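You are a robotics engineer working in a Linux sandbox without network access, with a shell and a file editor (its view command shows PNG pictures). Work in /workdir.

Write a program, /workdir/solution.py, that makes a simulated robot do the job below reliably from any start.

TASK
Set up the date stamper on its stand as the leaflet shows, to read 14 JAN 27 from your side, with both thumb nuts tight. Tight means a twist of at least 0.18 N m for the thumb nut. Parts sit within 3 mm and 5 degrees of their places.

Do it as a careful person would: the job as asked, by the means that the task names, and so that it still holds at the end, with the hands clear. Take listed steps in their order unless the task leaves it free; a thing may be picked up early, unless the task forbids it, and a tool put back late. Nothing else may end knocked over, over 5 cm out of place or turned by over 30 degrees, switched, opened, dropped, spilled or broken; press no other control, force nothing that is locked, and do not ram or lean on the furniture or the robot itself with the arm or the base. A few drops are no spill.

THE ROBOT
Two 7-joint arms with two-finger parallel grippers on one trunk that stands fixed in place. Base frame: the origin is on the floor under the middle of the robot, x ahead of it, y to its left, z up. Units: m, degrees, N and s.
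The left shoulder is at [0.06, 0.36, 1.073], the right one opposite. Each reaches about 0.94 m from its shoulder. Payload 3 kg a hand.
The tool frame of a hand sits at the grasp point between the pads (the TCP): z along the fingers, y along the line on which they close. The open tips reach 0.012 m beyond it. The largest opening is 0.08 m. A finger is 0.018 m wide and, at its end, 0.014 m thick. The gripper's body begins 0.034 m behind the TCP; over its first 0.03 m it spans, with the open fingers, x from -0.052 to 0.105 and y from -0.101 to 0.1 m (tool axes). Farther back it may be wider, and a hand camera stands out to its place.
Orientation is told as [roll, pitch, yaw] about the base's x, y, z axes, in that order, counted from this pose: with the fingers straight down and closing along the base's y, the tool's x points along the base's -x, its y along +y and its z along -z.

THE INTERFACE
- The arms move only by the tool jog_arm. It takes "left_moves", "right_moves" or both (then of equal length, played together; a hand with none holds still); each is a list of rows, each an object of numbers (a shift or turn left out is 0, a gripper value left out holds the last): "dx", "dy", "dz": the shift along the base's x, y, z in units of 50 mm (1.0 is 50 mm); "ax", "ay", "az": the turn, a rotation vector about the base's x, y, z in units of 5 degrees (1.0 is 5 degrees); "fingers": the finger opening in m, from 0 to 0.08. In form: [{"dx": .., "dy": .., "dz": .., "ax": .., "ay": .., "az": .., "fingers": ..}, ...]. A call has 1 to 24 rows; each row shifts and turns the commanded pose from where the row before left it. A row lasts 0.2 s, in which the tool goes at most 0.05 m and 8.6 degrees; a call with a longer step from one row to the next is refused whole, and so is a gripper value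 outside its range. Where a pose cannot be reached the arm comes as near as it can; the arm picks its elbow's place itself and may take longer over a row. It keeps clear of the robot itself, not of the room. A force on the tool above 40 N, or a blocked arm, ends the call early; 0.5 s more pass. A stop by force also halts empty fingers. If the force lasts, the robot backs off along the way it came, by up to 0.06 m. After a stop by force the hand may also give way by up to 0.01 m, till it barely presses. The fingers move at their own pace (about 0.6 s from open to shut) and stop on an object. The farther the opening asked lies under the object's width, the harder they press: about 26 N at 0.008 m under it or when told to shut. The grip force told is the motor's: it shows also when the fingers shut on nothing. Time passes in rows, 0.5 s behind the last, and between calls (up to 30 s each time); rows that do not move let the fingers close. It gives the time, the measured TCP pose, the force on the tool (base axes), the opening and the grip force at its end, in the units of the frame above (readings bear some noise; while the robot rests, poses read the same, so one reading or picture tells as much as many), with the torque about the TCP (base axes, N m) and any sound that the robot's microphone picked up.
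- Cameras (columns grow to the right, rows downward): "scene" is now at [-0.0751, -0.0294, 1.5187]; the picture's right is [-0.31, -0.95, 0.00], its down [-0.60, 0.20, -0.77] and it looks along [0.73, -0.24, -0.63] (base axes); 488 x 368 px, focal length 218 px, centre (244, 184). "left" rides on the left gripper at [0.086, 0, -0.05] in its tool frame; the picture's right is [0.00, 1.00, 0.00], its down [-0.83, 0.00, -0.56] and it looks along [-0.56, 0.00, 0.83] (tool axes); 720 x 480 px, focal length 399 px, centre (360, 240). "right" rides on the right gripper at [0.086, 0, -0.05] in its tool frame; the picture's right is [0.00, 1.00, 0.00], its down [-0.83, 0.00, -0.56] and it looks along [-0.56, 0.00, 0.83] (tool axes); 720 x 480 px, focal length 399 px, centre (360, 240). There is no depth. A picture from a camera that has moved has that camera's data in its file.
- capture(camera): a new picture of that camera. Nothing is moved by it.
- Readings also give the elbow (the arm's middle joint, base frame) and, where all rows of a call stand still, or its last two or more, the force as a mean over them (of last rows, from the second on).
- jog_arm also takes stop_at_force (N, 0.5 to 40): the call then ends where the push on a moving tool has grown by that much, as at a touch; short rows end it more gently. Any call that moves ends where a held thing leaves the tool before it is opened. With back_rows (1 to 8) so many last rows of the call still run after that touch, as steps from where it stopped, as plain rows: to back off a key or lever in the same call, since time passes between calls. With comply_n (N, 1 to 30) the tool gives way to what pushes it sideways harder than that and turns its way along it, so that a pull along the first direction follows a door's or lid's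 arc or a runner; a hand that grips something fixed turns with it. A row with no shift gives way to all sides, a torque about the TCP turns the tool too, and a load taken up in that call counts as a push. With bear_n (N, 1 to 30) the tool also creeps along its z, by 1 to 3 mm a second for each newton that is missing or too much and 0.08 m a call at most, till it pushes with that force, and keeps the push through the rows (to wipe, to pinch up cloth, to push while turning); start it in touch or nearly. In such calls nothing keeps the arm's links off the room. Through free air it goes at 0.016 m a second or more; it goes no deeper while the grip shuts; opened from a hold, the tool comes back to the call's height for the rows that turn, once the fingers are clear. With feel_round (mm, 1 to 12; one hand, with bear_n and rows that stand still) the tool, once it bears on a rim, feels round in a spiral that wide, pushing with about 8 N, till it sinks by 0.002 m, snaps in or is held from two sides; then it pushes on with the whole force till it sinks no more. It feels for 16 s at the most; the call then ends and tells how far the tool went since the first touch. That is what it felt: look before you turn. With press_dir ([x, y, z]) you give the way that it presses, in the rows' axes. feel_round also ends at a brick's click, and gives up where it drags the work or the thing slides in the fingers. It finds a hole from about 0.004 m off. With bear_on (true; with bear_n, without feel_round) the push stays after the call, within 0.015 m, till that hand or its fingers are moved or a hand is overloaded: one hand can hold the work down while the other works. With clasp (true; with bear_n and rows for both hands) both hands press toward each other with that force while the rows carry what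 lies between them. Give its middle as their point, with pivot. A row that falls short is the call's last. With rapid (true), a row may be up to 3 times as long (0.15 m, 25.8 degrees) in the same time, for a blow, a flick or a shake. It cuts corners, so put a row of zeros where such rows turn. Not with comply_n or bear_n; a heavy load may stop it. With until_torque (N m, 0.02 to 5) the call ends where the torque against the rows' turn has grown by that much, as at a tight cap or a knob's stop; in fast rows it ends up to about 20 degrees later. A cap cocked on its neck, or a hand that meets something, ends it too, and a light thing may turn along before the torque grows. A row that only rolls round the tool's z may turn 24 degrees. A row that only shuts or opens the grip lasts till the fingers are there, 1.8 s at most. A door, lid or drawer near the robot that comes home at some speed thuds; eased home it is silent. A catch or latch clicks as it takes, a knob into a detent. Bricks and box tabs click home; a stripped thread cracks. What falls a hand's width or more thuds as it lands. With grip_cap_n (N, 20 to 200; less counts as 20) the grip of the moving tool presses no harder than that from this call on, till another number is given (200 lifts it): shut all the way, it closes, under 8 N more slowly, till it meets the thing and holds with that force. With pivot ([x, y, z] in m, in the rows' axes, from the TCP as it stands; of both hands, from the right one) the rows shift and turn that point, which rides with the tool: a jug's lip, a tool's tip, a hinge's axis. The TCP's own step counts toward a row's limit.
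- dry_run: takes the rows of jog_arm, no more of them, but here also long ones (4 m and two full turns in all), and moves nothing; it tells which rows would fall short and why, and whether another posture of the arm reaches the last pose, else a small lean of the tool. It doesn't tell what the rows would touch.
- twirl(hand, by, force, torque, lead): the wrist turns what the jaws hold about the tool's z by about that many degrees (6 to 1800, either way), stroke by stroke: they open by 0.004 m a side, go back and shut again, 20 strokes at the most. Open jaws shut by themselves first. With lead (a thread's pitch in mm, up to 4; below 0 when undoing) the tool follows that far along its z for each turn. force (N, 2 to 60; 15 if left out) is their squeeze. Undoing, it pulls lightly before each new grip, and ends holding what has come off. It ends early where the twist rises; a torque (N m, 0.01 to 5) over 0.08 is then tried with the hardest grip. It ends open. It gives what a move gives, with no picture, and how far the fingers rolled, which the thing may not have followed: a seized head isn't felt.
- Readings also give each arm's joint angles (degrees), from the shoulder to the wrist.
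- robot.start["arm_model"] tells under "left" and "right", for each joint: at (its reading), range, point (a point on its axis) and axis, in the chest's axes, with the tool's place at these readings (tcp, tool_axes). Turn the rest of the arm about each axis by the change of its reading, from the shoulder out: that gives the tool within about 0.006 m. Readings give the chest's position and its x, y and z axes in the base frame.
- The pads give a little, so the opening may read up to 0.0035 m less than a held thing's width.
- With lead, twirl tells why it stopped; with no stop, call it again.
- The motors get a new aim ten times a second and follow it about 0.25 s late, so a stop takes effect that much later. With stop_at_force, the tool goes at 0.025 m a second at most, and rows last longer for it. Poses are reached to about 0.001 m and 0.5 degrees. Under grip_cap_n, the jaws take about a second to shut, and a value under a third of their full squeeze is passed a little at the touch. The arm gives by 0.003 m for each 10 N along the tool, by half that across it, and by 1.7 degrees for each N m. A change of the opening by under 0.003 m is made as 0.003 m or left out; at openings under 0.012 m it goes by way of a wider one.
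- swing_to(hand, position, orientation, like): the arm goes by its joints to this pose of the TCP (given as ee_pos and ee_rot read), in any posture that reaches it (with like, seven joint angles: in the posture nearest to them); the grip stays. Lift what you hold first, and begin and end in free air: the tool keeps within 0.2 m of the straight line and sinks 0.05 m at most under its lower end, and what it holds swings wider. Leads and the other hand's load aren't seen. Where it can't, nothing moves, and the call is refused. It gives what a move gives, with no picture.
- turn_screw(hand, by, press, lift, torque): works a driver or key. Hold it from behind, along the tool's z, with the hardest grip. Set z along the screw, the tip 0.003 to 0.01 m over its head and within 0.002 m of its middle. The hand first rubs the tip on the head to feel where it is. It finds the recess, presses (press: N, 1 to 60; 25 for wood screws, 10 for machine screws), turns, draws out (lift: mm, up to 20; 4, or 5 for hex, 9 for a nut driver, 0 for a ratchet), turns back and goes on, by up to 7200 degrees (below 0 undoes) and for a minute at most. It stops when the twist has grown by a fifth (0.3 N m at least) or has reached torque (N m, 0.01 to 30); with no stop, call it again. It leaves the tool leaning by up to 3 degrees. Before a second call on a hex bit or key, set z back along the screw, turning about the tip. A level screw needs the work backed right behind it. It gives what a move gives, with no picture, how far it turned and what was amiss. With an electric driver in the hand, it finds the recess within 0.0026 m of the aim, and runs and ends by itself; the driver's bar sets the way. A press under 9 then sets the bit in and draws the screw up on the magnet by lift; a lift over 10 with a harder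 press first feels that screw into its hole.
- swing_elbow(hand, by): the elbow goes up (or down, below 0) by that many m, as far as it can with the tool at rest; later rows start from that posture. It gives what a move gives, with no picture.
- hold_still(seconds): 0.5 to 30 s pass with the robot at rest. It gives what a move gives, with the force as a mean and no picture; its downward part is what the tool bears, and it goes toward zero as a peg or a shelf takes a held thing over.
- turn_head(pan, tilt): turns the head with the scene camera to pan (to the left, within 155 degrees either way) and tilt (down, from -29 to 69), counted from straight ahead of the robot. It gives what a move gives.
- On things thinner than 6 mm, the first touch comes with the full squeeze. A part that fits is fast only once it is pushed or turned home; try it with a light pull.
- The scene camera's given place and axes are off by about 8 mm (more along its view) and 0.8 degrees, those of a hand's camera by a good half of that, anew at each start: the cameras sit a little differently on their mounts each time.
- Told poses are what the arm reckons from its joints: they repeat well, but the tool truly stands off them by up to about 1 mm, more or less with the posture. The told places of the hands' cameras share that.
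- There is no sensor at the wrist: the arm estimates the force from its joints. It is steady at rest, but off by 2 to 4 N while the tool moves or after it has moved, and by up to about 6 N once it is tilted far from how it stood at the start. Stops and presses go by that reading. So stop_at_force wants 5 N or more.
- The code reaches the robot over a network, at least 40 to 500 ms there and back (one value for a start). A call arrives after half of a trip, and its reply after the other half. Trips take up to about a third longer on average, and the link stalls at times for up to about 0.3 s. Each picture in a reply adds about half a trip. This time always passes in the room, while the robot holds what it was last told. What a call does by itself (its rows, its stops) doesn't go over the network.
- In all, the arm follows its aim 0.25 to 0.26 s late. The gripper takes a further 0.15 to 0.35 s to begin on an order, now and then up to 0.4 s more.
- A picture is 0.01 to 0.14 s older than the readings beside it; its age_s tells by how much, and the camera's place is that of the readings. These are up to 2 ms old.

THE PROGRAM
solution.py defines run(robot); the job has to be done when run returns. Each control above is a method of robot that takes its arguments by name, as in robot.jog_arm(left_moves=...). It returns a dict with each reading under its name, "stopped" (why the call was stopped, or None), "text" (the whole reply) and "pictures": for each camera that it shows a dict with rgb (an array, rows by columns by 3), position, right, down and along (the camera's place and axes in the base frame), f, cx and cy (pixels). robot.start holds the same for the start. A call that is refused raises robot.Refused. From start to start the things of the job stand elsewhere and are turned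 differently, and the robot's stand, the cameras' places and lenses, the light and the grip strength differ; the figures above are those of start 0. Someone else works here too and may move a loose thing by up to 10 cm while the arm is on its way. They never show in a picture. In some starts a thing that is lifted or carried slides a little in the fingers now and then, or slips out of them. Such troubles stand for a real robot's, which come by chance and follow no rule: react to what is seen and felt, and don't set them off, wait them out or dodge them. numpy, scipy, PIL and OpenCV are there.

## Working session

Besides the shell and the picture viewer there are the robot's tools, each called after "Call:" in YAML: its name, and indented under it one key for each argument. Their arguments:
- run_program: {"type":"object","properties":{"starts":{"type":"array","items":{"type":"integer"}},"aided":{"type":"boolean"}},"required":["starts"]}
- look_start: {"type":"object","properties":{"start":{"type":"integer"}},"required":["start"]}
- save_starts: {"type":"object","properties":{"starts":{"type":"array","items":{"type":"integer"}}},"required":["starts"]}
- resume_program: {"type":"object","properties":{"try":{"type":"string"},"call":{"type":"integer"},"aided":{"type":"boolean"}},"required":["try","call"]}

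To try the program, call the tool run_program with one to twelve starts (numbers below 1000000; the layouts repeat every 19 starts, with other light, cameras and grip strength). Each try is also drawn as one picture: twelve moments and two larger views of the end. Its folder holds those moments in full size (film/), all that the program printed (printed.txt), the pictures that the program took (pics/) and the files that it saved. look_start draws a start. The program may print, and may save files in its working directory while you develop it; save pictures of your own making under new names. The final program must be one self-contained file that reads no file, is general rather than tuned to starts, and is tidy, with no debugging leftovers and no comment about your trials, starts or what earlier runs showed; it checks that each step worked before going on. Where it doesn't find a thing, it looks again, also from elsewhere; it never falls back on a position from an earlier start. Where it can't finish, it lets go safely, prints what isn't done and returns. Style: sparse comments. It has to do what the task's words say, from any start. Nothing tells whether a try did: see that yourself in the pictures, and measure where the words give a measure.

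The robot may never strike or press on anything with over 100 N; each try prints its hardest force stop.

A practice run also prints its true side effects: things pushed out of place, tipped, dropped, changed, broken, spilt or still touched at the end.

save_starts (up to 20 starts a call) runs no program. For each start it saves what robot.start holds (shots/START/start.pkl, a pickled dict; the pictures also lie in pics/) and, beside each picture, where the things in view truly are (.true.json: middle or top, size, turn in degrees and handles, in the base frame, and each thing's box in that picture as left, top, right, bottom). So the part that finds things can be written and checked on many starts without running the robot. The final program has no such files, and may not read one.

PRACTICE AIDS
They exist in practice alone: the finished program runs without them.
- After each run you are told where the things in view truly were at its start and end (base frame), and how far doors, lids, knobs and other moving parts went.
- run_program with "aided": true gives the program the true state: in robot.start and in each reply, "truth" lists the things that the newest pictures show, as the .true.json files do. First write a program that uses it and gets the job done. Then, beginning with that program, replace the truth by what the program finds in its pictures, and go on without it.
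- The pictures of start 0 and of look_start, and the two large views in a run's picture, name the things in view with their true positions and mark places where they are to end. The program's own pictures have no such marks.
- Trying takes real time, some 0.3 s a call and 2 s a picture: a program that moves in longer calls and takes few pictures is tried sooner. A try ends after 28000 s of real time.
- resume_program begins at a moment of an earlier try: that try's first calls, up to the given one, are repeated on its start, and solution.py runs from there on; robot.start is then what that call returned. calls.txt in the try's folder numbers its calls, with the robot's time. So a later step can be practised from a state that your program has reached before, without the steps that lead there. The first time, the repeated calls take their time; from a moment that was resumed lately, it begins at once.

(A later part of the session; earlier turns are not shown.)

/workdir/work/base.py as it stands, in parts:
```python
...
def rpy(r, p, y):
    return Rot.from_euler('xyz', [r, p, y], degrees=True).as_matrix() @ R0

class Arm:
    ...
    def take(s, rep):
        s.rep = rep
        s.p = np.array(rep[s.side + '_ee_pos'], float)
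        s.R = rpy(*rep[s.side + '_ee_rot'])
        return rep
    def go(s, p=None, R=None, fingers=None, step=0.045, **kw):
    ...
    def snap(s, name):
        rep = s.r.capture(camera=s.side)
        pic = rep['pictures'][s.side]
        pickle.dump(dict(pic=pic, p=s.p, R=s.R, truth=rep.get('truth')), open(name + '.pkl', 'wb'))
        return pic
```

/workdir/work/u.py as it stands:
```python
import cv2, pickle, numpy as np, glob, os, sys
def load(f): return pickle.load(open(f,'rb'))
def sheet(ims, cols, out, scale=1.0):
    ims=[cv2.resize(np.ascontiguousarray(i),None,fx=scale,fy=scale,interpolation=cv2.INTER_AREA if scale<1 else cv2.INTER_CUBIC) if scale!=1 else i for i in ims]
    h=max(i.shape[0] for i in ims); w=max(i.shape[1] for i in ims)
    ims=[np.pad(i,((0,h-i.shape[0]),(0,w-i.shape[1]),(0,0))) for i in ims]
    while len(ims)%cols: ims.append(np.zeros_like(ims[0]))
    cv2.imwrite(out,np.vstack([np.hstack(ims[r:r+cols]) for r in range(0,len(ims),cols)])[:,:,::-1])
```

```bash
cd /workdir && cat work/base.py > solution.py; cat >> solution.py <<'EOF'

def run(robot):
    a = Arm(robot, 'right'); l = Arm(robot, 'left')
    l.go([0.50, 0.02, 0.97], rpy(0, -55, -90))
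    print(l.p, l.rep['left_ee_rot'], l.rep['left_joint angles'])
    a.take(l.rep)
    k = 0
    def show(p, yaw, f=None):
        nonlocal k
        a.go(p, rpy(0, 0, yaw), fingers=f); a.take(robot.hold_still(seconds=0.6)); l.take(a.rep)
        pl = robot.capture(camera='left')['pictures']['left']
        pickle.dump(dict(pic=pl, p=l.p, R=l.R, op=a.p, oR=a.R, w=a.rep['right_grip_width']), open('s%02d.pkl' % k, 'wb')); k += 1
    show([0.50, -0.24, 0.86], 0); show([0.50, -0.24, 0.86], 90); show([0.50, -0.24, 0.86], 90, 0.0); show([0.50, -0.13, 0.90], 90, 0.03)
    a.go([0.55, -0.24, 0.86])
    out = []
    for d in [0.0002] * 4 + [-0.0002] * 4 + [0.0005] * 2 + [0] * 2:
        r = a.take(robot.jog_arm(right_moves=[dict(dx=d / 0.05, dy=d / 0.05), {}])); out.append(((a.p - [0.55, -0.24, 0.86]) * 1000).round(1).tolist())
    print(out)
    def lift(name, xy, z, yaw, w, views):
        a.go([*xy, 0.85], rpy(0, 0, yaw), fingers=w + 0.012)
        a.go([*xy, z], step=0.02)
        a.snap(name + '_pre')
        a.take(robot.jog_arm(right_moves=[dict(fingers=0.0)], grip_cap_n=40))
        print(name, a.rep['right_grip_width'], a.rep['right_finger_force'])
        a.go([*xy, 0.85]); a.snap(name + '_held')
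        for p, y in views: show(p, y)
        a.go([*xy, 0.85], rpy(0, 0, yaw)); a.go([*xy, z + 0.0005], step=0.02)
        a.take(robot.jog_arm(right_moves=[dict(fingers=w + 0.012)]))
        a.go([*xy, 0.85])
    P = [0.50, -0.06, 0.965]
    lift('month', (0.589, -0.167), 0.759, 14, 0.021, [([0.50, -0.09, 0.94], 90), ([0.50, -0.1, 0.99], 50)])
    lift('nut', (0.626, -0.442), 0.747, 0, 0.026, [([0.50, -0.09, 0.94], 90), ([0.50, -0.09, 0.99], 90)])
    lift('frame', (0.605, -0.297), 0.746, 82, 0.04, [([0.50, -0.15, 0.93], 0), ([0.50, -0.15, 1.0], 0)])
    lift('handle', (0.751, -0.576), 0.775, 34, 0.032, [([0.50, -0.13, 0.97], 90), ([0.50, -0.15, 0.97], 0)])
EOF
```

```text
(no output)
```

Call:
run_program:
  starts: [19]

```text
start 19: the program ran to its end; ended at 119 s after 90 calls; force stops 0; side effects: none; picture: runs/006_start19/film.png
truly, at the start (base frame, m): stamp stand middle [0.744, -0.331, 0.747], turned -93.0 degrees; type frame middle [0.605, -0.297, 0.752], turned -98.0 degrees; month block middle [0.589, -0.167, 0.745], turned 14.0 degrees; day block middle [0.79, -0.163, 0.745], turned 52.0 degrees; year block middle [0.633, 0.037, 0.745], turned 150.0 degrees; stamp handle middle [0.751, -0.576, 0.757], turned -56.0 degrees; thumb nut middle [0.619, -0.559, 0.736], turned 52.0 degrees; thumb nut middle [0.626, -0.442, 0.736], turned -9.0 degrees; year block middle [0.672, -0.04, 0.753], turned -90.0 degrees; pressing arm middle [0.625, 0.196, 0.751], turned -90.0 degrees; month block middle [0.727, -0.095, 0.753], turned -90.0 degrees; day block middle [0.672, -0.15, 0.753], turned -90.0 degrees; type board middle [0.7, -0.095, 0.734], turned -90.0 degrees; timer knob middle [0.74, 0.12, 0.738], turned -55.0 degrees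; hinge pin middle [0.749, 0.21, 0.755], turned -90.0 degrees; pin rest middle [0.749, 0.21, 0.743], turned -90.0 degrees
truly, at the end (base frame, m): stamp stand middle [0.744, -0.331, 0.747], turned -93.0 degrees; type frame middle [0.605, -0.304, 0.752], turned -98.0 degrees; month block middle [0.599, -0.209, 0.74], turned 10.0 degrees; day block middle [0.79, -0.163, 0.745], turned 52.0 degrees; year block middle [0.633, 0.037, 0.745], turned 150.0 degrees; stamp handle middle [0.752, -0.577, 0.757], turned -56.0 degrees; thumb nut middle [0.619, -0.559, 0.736], turned 52.0 degrees; thumb nut middle [0.625, -0.442, 0.736], turned -10.0 degrees; year block middle [0.672, -0.04, 0.753], turned -90.0 degrees; pressing arm middle [0.625, 0.196, 0.751], turned -90.0 degrees; day block middle [0.672, -0.15, 0.753], turned -90.0 degrees; type board middle [0.7, -0.095, 0.734], turned -90.0 degrees; month block middle [0.727, -0.095, 0.753], turned -90.0 degrees; leaflet middle [0.924, -0.28, 0.863], turned -91.0 degrees
[0.5008 0.021  0.9697] [0.2, -55.2, -90.0] [12.1, 6.4, 16.6, 134.5, 84.3, 44.7, -129.6]
[[0.5, 0.0, -0.1], [0.5, 0.0, -0.1], [0.5, 0.0, -0.1], [0.9, 0.9, -0.2], [0.9, 0.9, -0.2], [0.9, 0.9, -0.2], [0.6, -0.3, -0.4], [0.6, -0.2, -0.4], [0.6, -0.2, -0.4], [1.6, 0.6, 0.0], [1.6, 0.5, 0.1], [1.6, 0.5, 0.0]]
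month 0.0 16.4
nut 0.0249 21.3
frame 0.0398 21.0
handle 0.0308 21.5
```

```bash
cd /workdir/work; python3 -c "
from u import *
g=lambda k:load(f'../runs/006_start19/s{k:02d}.pkl')['pic']['rgb'][::-1,::-1]
sheet([g(k) for k in (0,1,2,3)],2,'v0.png')
sheet([cv2.resize(g(k)[90:330,180:540],None,fx=2,fy=2,interpolation=cv2.INTER_CUBIC) for k in range(4,12)],2,'v1.png',0.8)
"
```

```text
(no output)
```

View /workdir/work/v0.png

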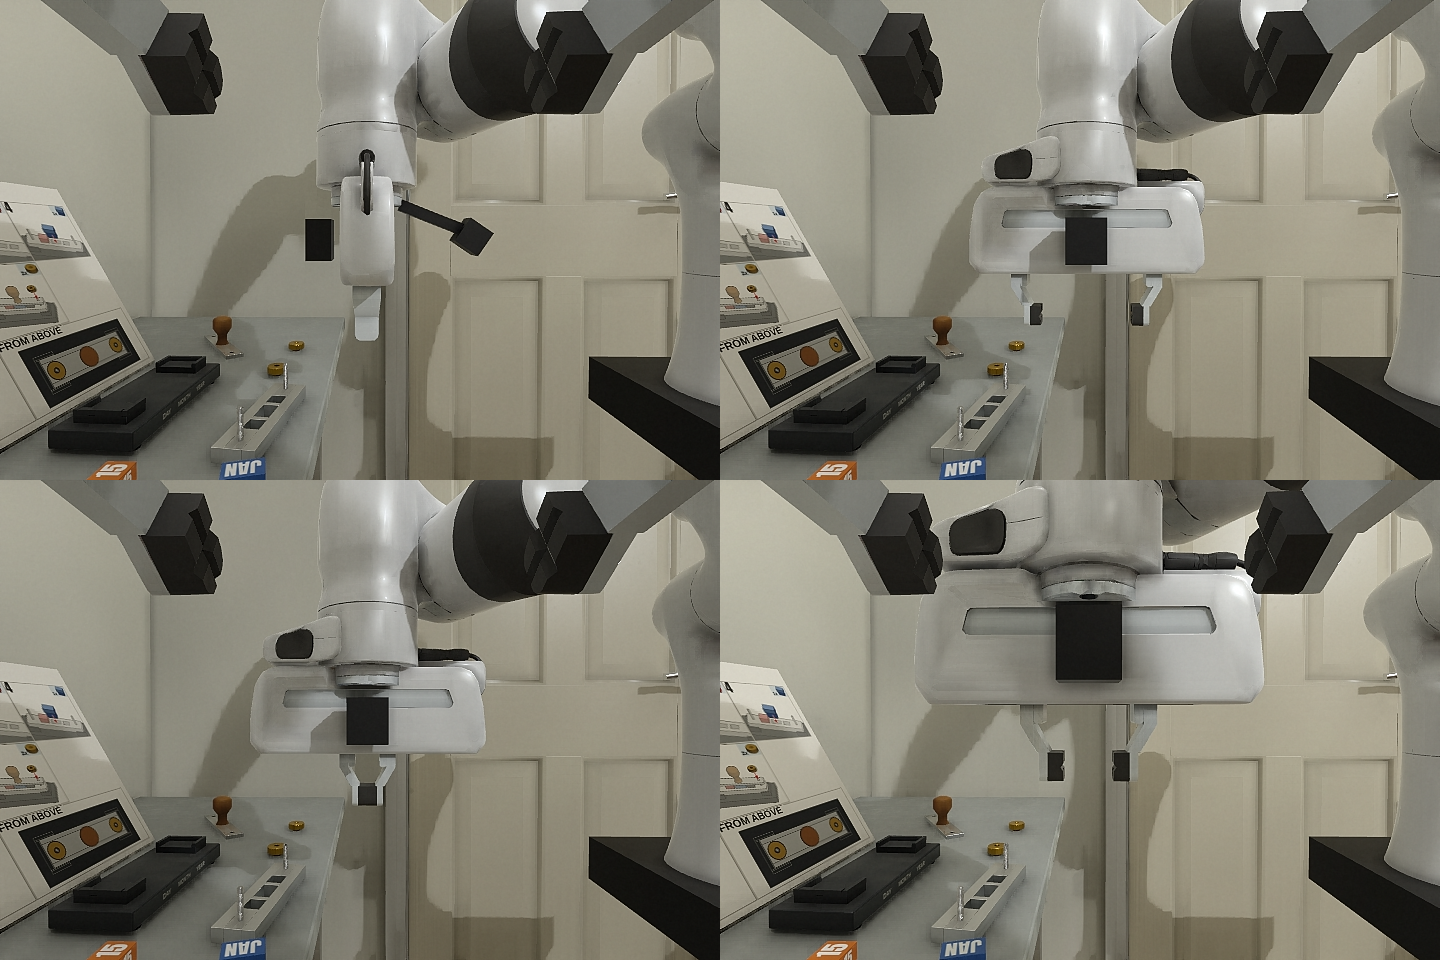

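View /workdir/work/v1.png

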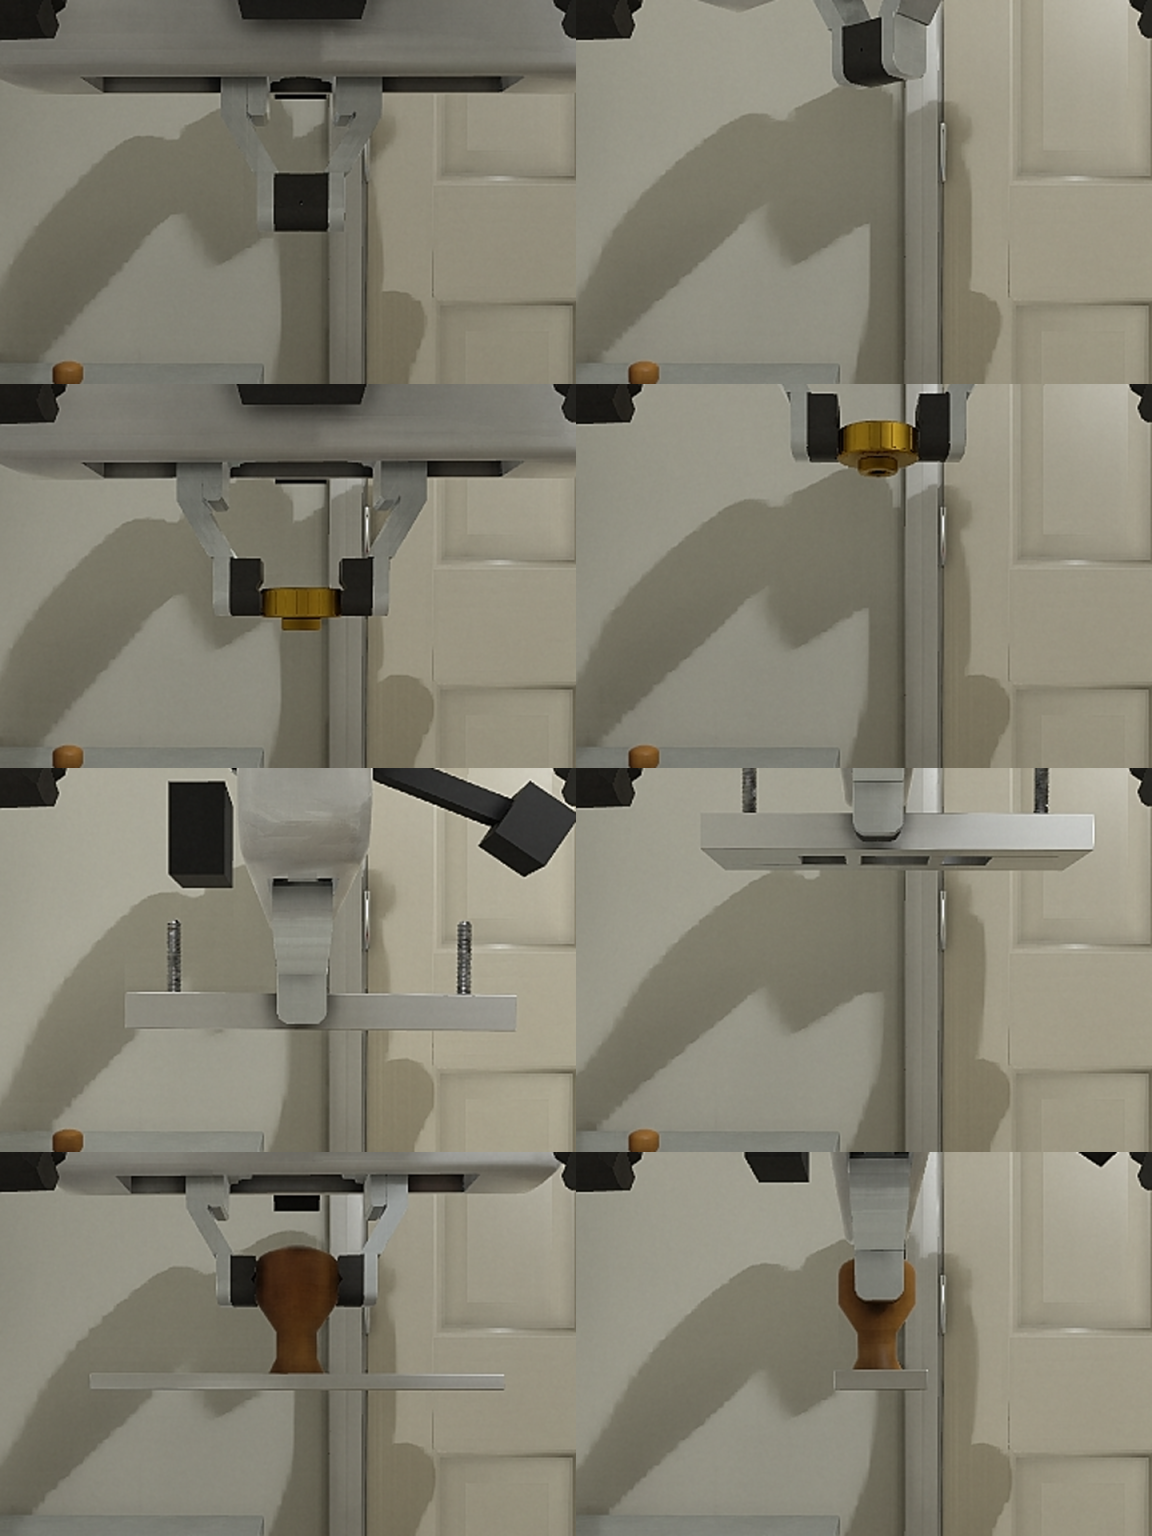

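```bash
cd /workdir/work; python3 -c "
from u import *
g=lambda k:load(f'../runs/006_start19/{k}.pkl')['pic']['rgb'][::-1,::-1]
sheet([g(k) for k in ('month_pre','month_held','nut_held','frame_pre','frame_held','handle_held')],2,'v0.png',0.85)
"
```

```text
(no output)
```

View /workdir/work/v0.png

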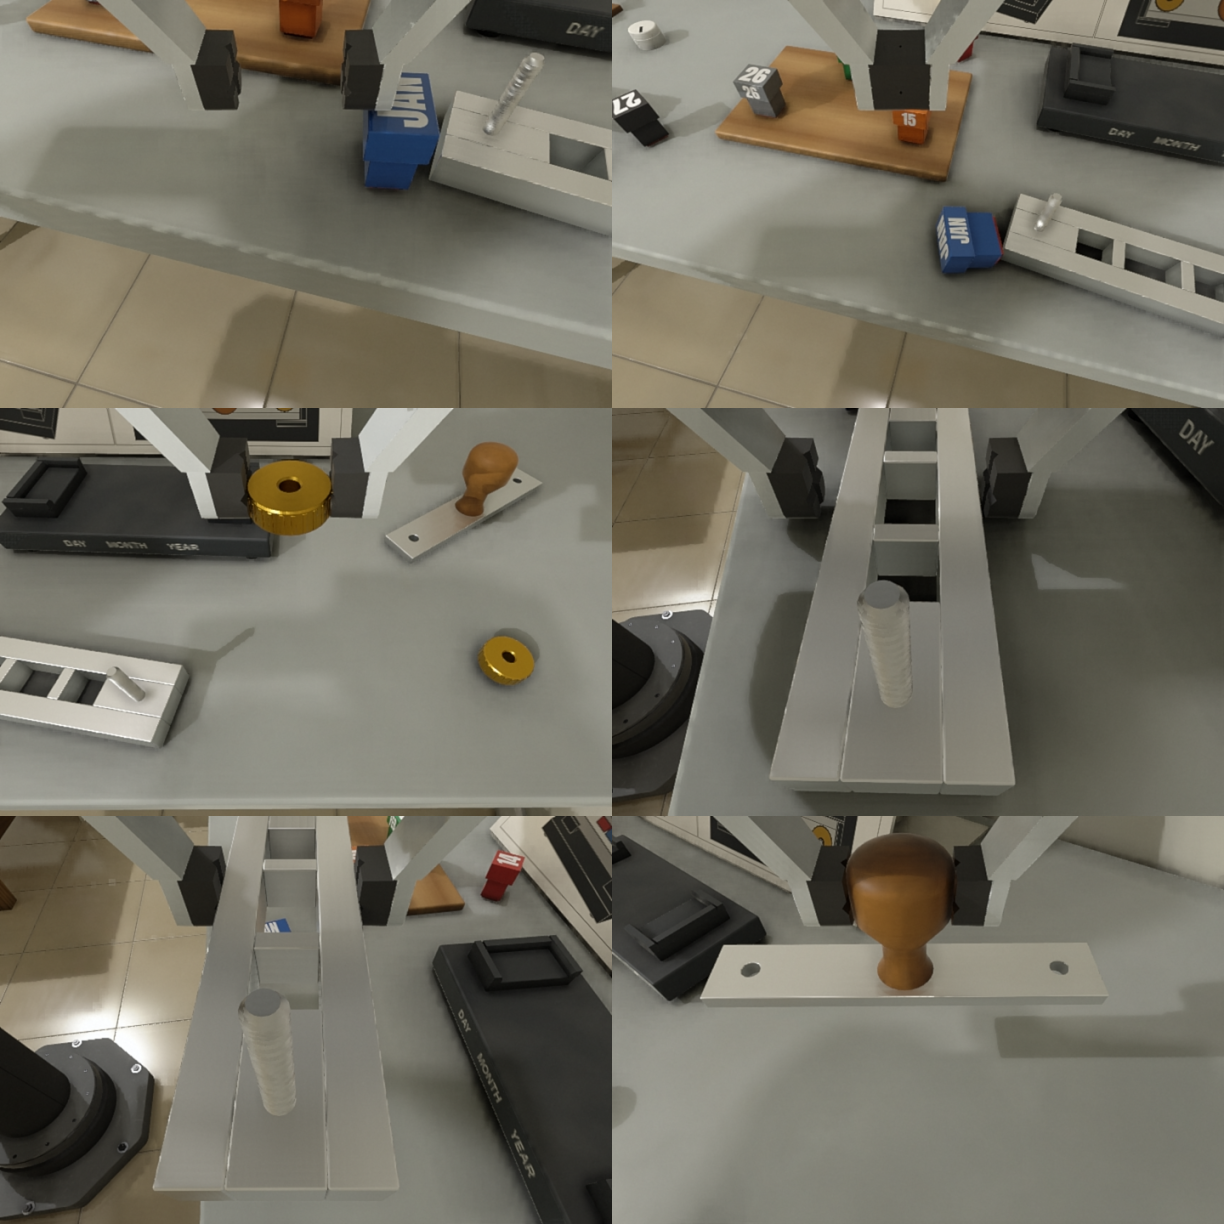

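```bash
cd /workdir && cat work/base.py > solution.py; cat >> solution.py <<'EOF'

def run(robot):
    a = Arm(robot, 'right'); l = Arm(robot, 'left')
    l.go([0.40, 0.40, 1.10]); a.take(l.rep)
    def tell(tag):
        rep = robot.capture(camera='right')
        print(tag, a.rep['clock'], [t['centre'] for t in rep['truth'] if t['name'] == 'month block' and t['centre'][0] < 0.7], a.rep['right_force'])
    for z in (0.95, 0.85, 0.82, 0.80, 0.785, 0.775, 0.767, 0.759):
        a.go([0.589, -0.167, z], rpy(0, 0, 14), fingers=0.033, stop_at_force=8 if z < 0.8 else None); tell(z)
    a.take(robot.jog_arm(right_moves=[dict(fingers=0.0)])); tell(a.rep['right_grip_width'])
    a.go([0.589, -0.167, 0.85]); tell('up')
EOF
```

```text
(no output)
```

Call:
run_program:
  starts: [19]
  aided: true

```text
start 19: the program ran to its end; ended at 18 s after 21 calls; force stops 0; side effects: ds month jan is still touched; picture: runs/007_start19/film.png
truly, at the start (base frame, m): stamp stand middle [0.744, -0.331, 0.747], turned -93.0 degrees; type frame middle [0.605, -0.297, 0.752], turned -98.0 degrees; month block middle [0.589, -0.167, 0.745], turned 14.0 degrees; day block middle [0.79, -0.163, 0.745], turned 52.0 degrees; year block middle [0.633, 0.037, 0.745], turned 150.0 degrees; stamp handle middle [0.751, -0.576, 0.757], turned -56.0 degrees; thumb nut middle [0.619, -0.559, 0.736], turned 52.0 degrees; thumb nut middle [0.626, -0.442, 0.736], turned -9.0 degrees; year block middle [0.672, -0.04, 0.753], turned -90.0 degrees; pressing arm middle [0.625, 0.196, 0.751], turned -90.0 degrees; month block middle [0.727, -0.095, 0.753], turned -90.0 degrees; day block middle [0.672, -0.15, 0.753], turned -90.0 degrees; type board middle [0.7, -0.095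, 0.734], turned -90.0 degrees; timer knob middle [0.74, 0.12, 0.738], turned -55.0 degrees; hinge pin middle [0.749, 0.21, 0.755], turned -90.0 degrees; pin rest middle [0.749, 0.21, 0.743], turned -90.0 degrees
truly, at the end (base frame, m): stamp stand middle [0.744, -0.331, 0.747], turned -93.0 degrees; type frame middle [0.605, -0.297, 0.752], turned -98.0 degrees; month block middle [0.59, -0.167, 0.837], turned 14.0 degrees; day block middle [0.79, -0.163, 0.745], turned 52.0 degrees; year block middle [0.633, 0.037, 0.745], turned 150.0 degrees; stamp handle middle [0.751, -0.576, 0.757], turned -56.0 degrees; day block middle [0.672, -0.15, 0.753], turned -90.0 degrees; type board middle [0.7, -0.095, 0.734], turned -90.0 degrees; year block middle [0.672, -0.04, 0.753], turned -90.0 degrees; month block middle [0.727, -0.095, 0.753], turned -90.0 degrees; timer knob middle [0.74, 0.12, 0.738], turned -55.0 degrees; leaflet middle [0.924, -0.28, 0.863], turned -91.0 degrees; pressing arm middle [0.625, 0.196, 0.751], turned -90.0 degrees; hinge pin middle [0.749, 0.21, 0.755], turned -90.0 degrees; heating strip middle [0.62, 0.455, 0.748], turned -90.0 degrees; pin rest middle [0.749, 0.21, 0.743], turned -90.0 degrees
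0.95 5.6 [[0.589, -0.167, 0.745]] [-1.2, -2.1, 0.9]
0.85 7.0 [[0.589, -0.167, 0.745]] [0.4, 0.2, 0.8]
0.82 8.9 [[0.589, -0.167, 0.745]] [-1.1, -0.9, -1.3]
0.8 10.1 [[0.589, -0.167, 0.745]] [-0.8, -1.1, -1.4]
0.785 11.7 [[0.589, -0.167, 0.745]] [-1.9, -1.4, 0.0]
0.775 12.9 [[0.589, -0.167, 0.745]] [-2.2, -1.8, -0.5]
0.767 14.1 [[0.589, -0.167, 0.745]] [-2.4, -1.5, -0.2]
0.759 15.2 [[0.589, -0.167, 0.745]] [-2.7, -2.1, -0.2]
0.0204 16.7 [[0.589, -0.168, 0.746]] [-2.4, -2.0, -0.7]
up 18.2 [[0.59, -0.167, 0.837]] [-0.6, -1.2, -0.4]
```

```bash
cd /workdir/work; python3 -c "
from u import *
def g(f,x0,y0,w,h,s,gain=1):
    im=load(f'../runs/{f}.pkl')['pic']['rgb'][::-1,::-1][y0:y0+h,x0:x0+w].astype(np.float32)
    return np.clip(cv2.resize(im,None,fx=s,fy=s,interpolation=cv2.INTER_CUBIC)*gain,0,255).astype(np.uint8)
sheet([g('004_start19/v15',200,80,240,240,2.5,3.5),g('004_start0/v15',200,80,240,240,2.5,3.5),g('006_start19/s00',30,330,200,130,3,3),g('006_start19/month_held',370,220,100,80,6,1.5)],2,'v0.png')
"
```

```text
(no output)
```

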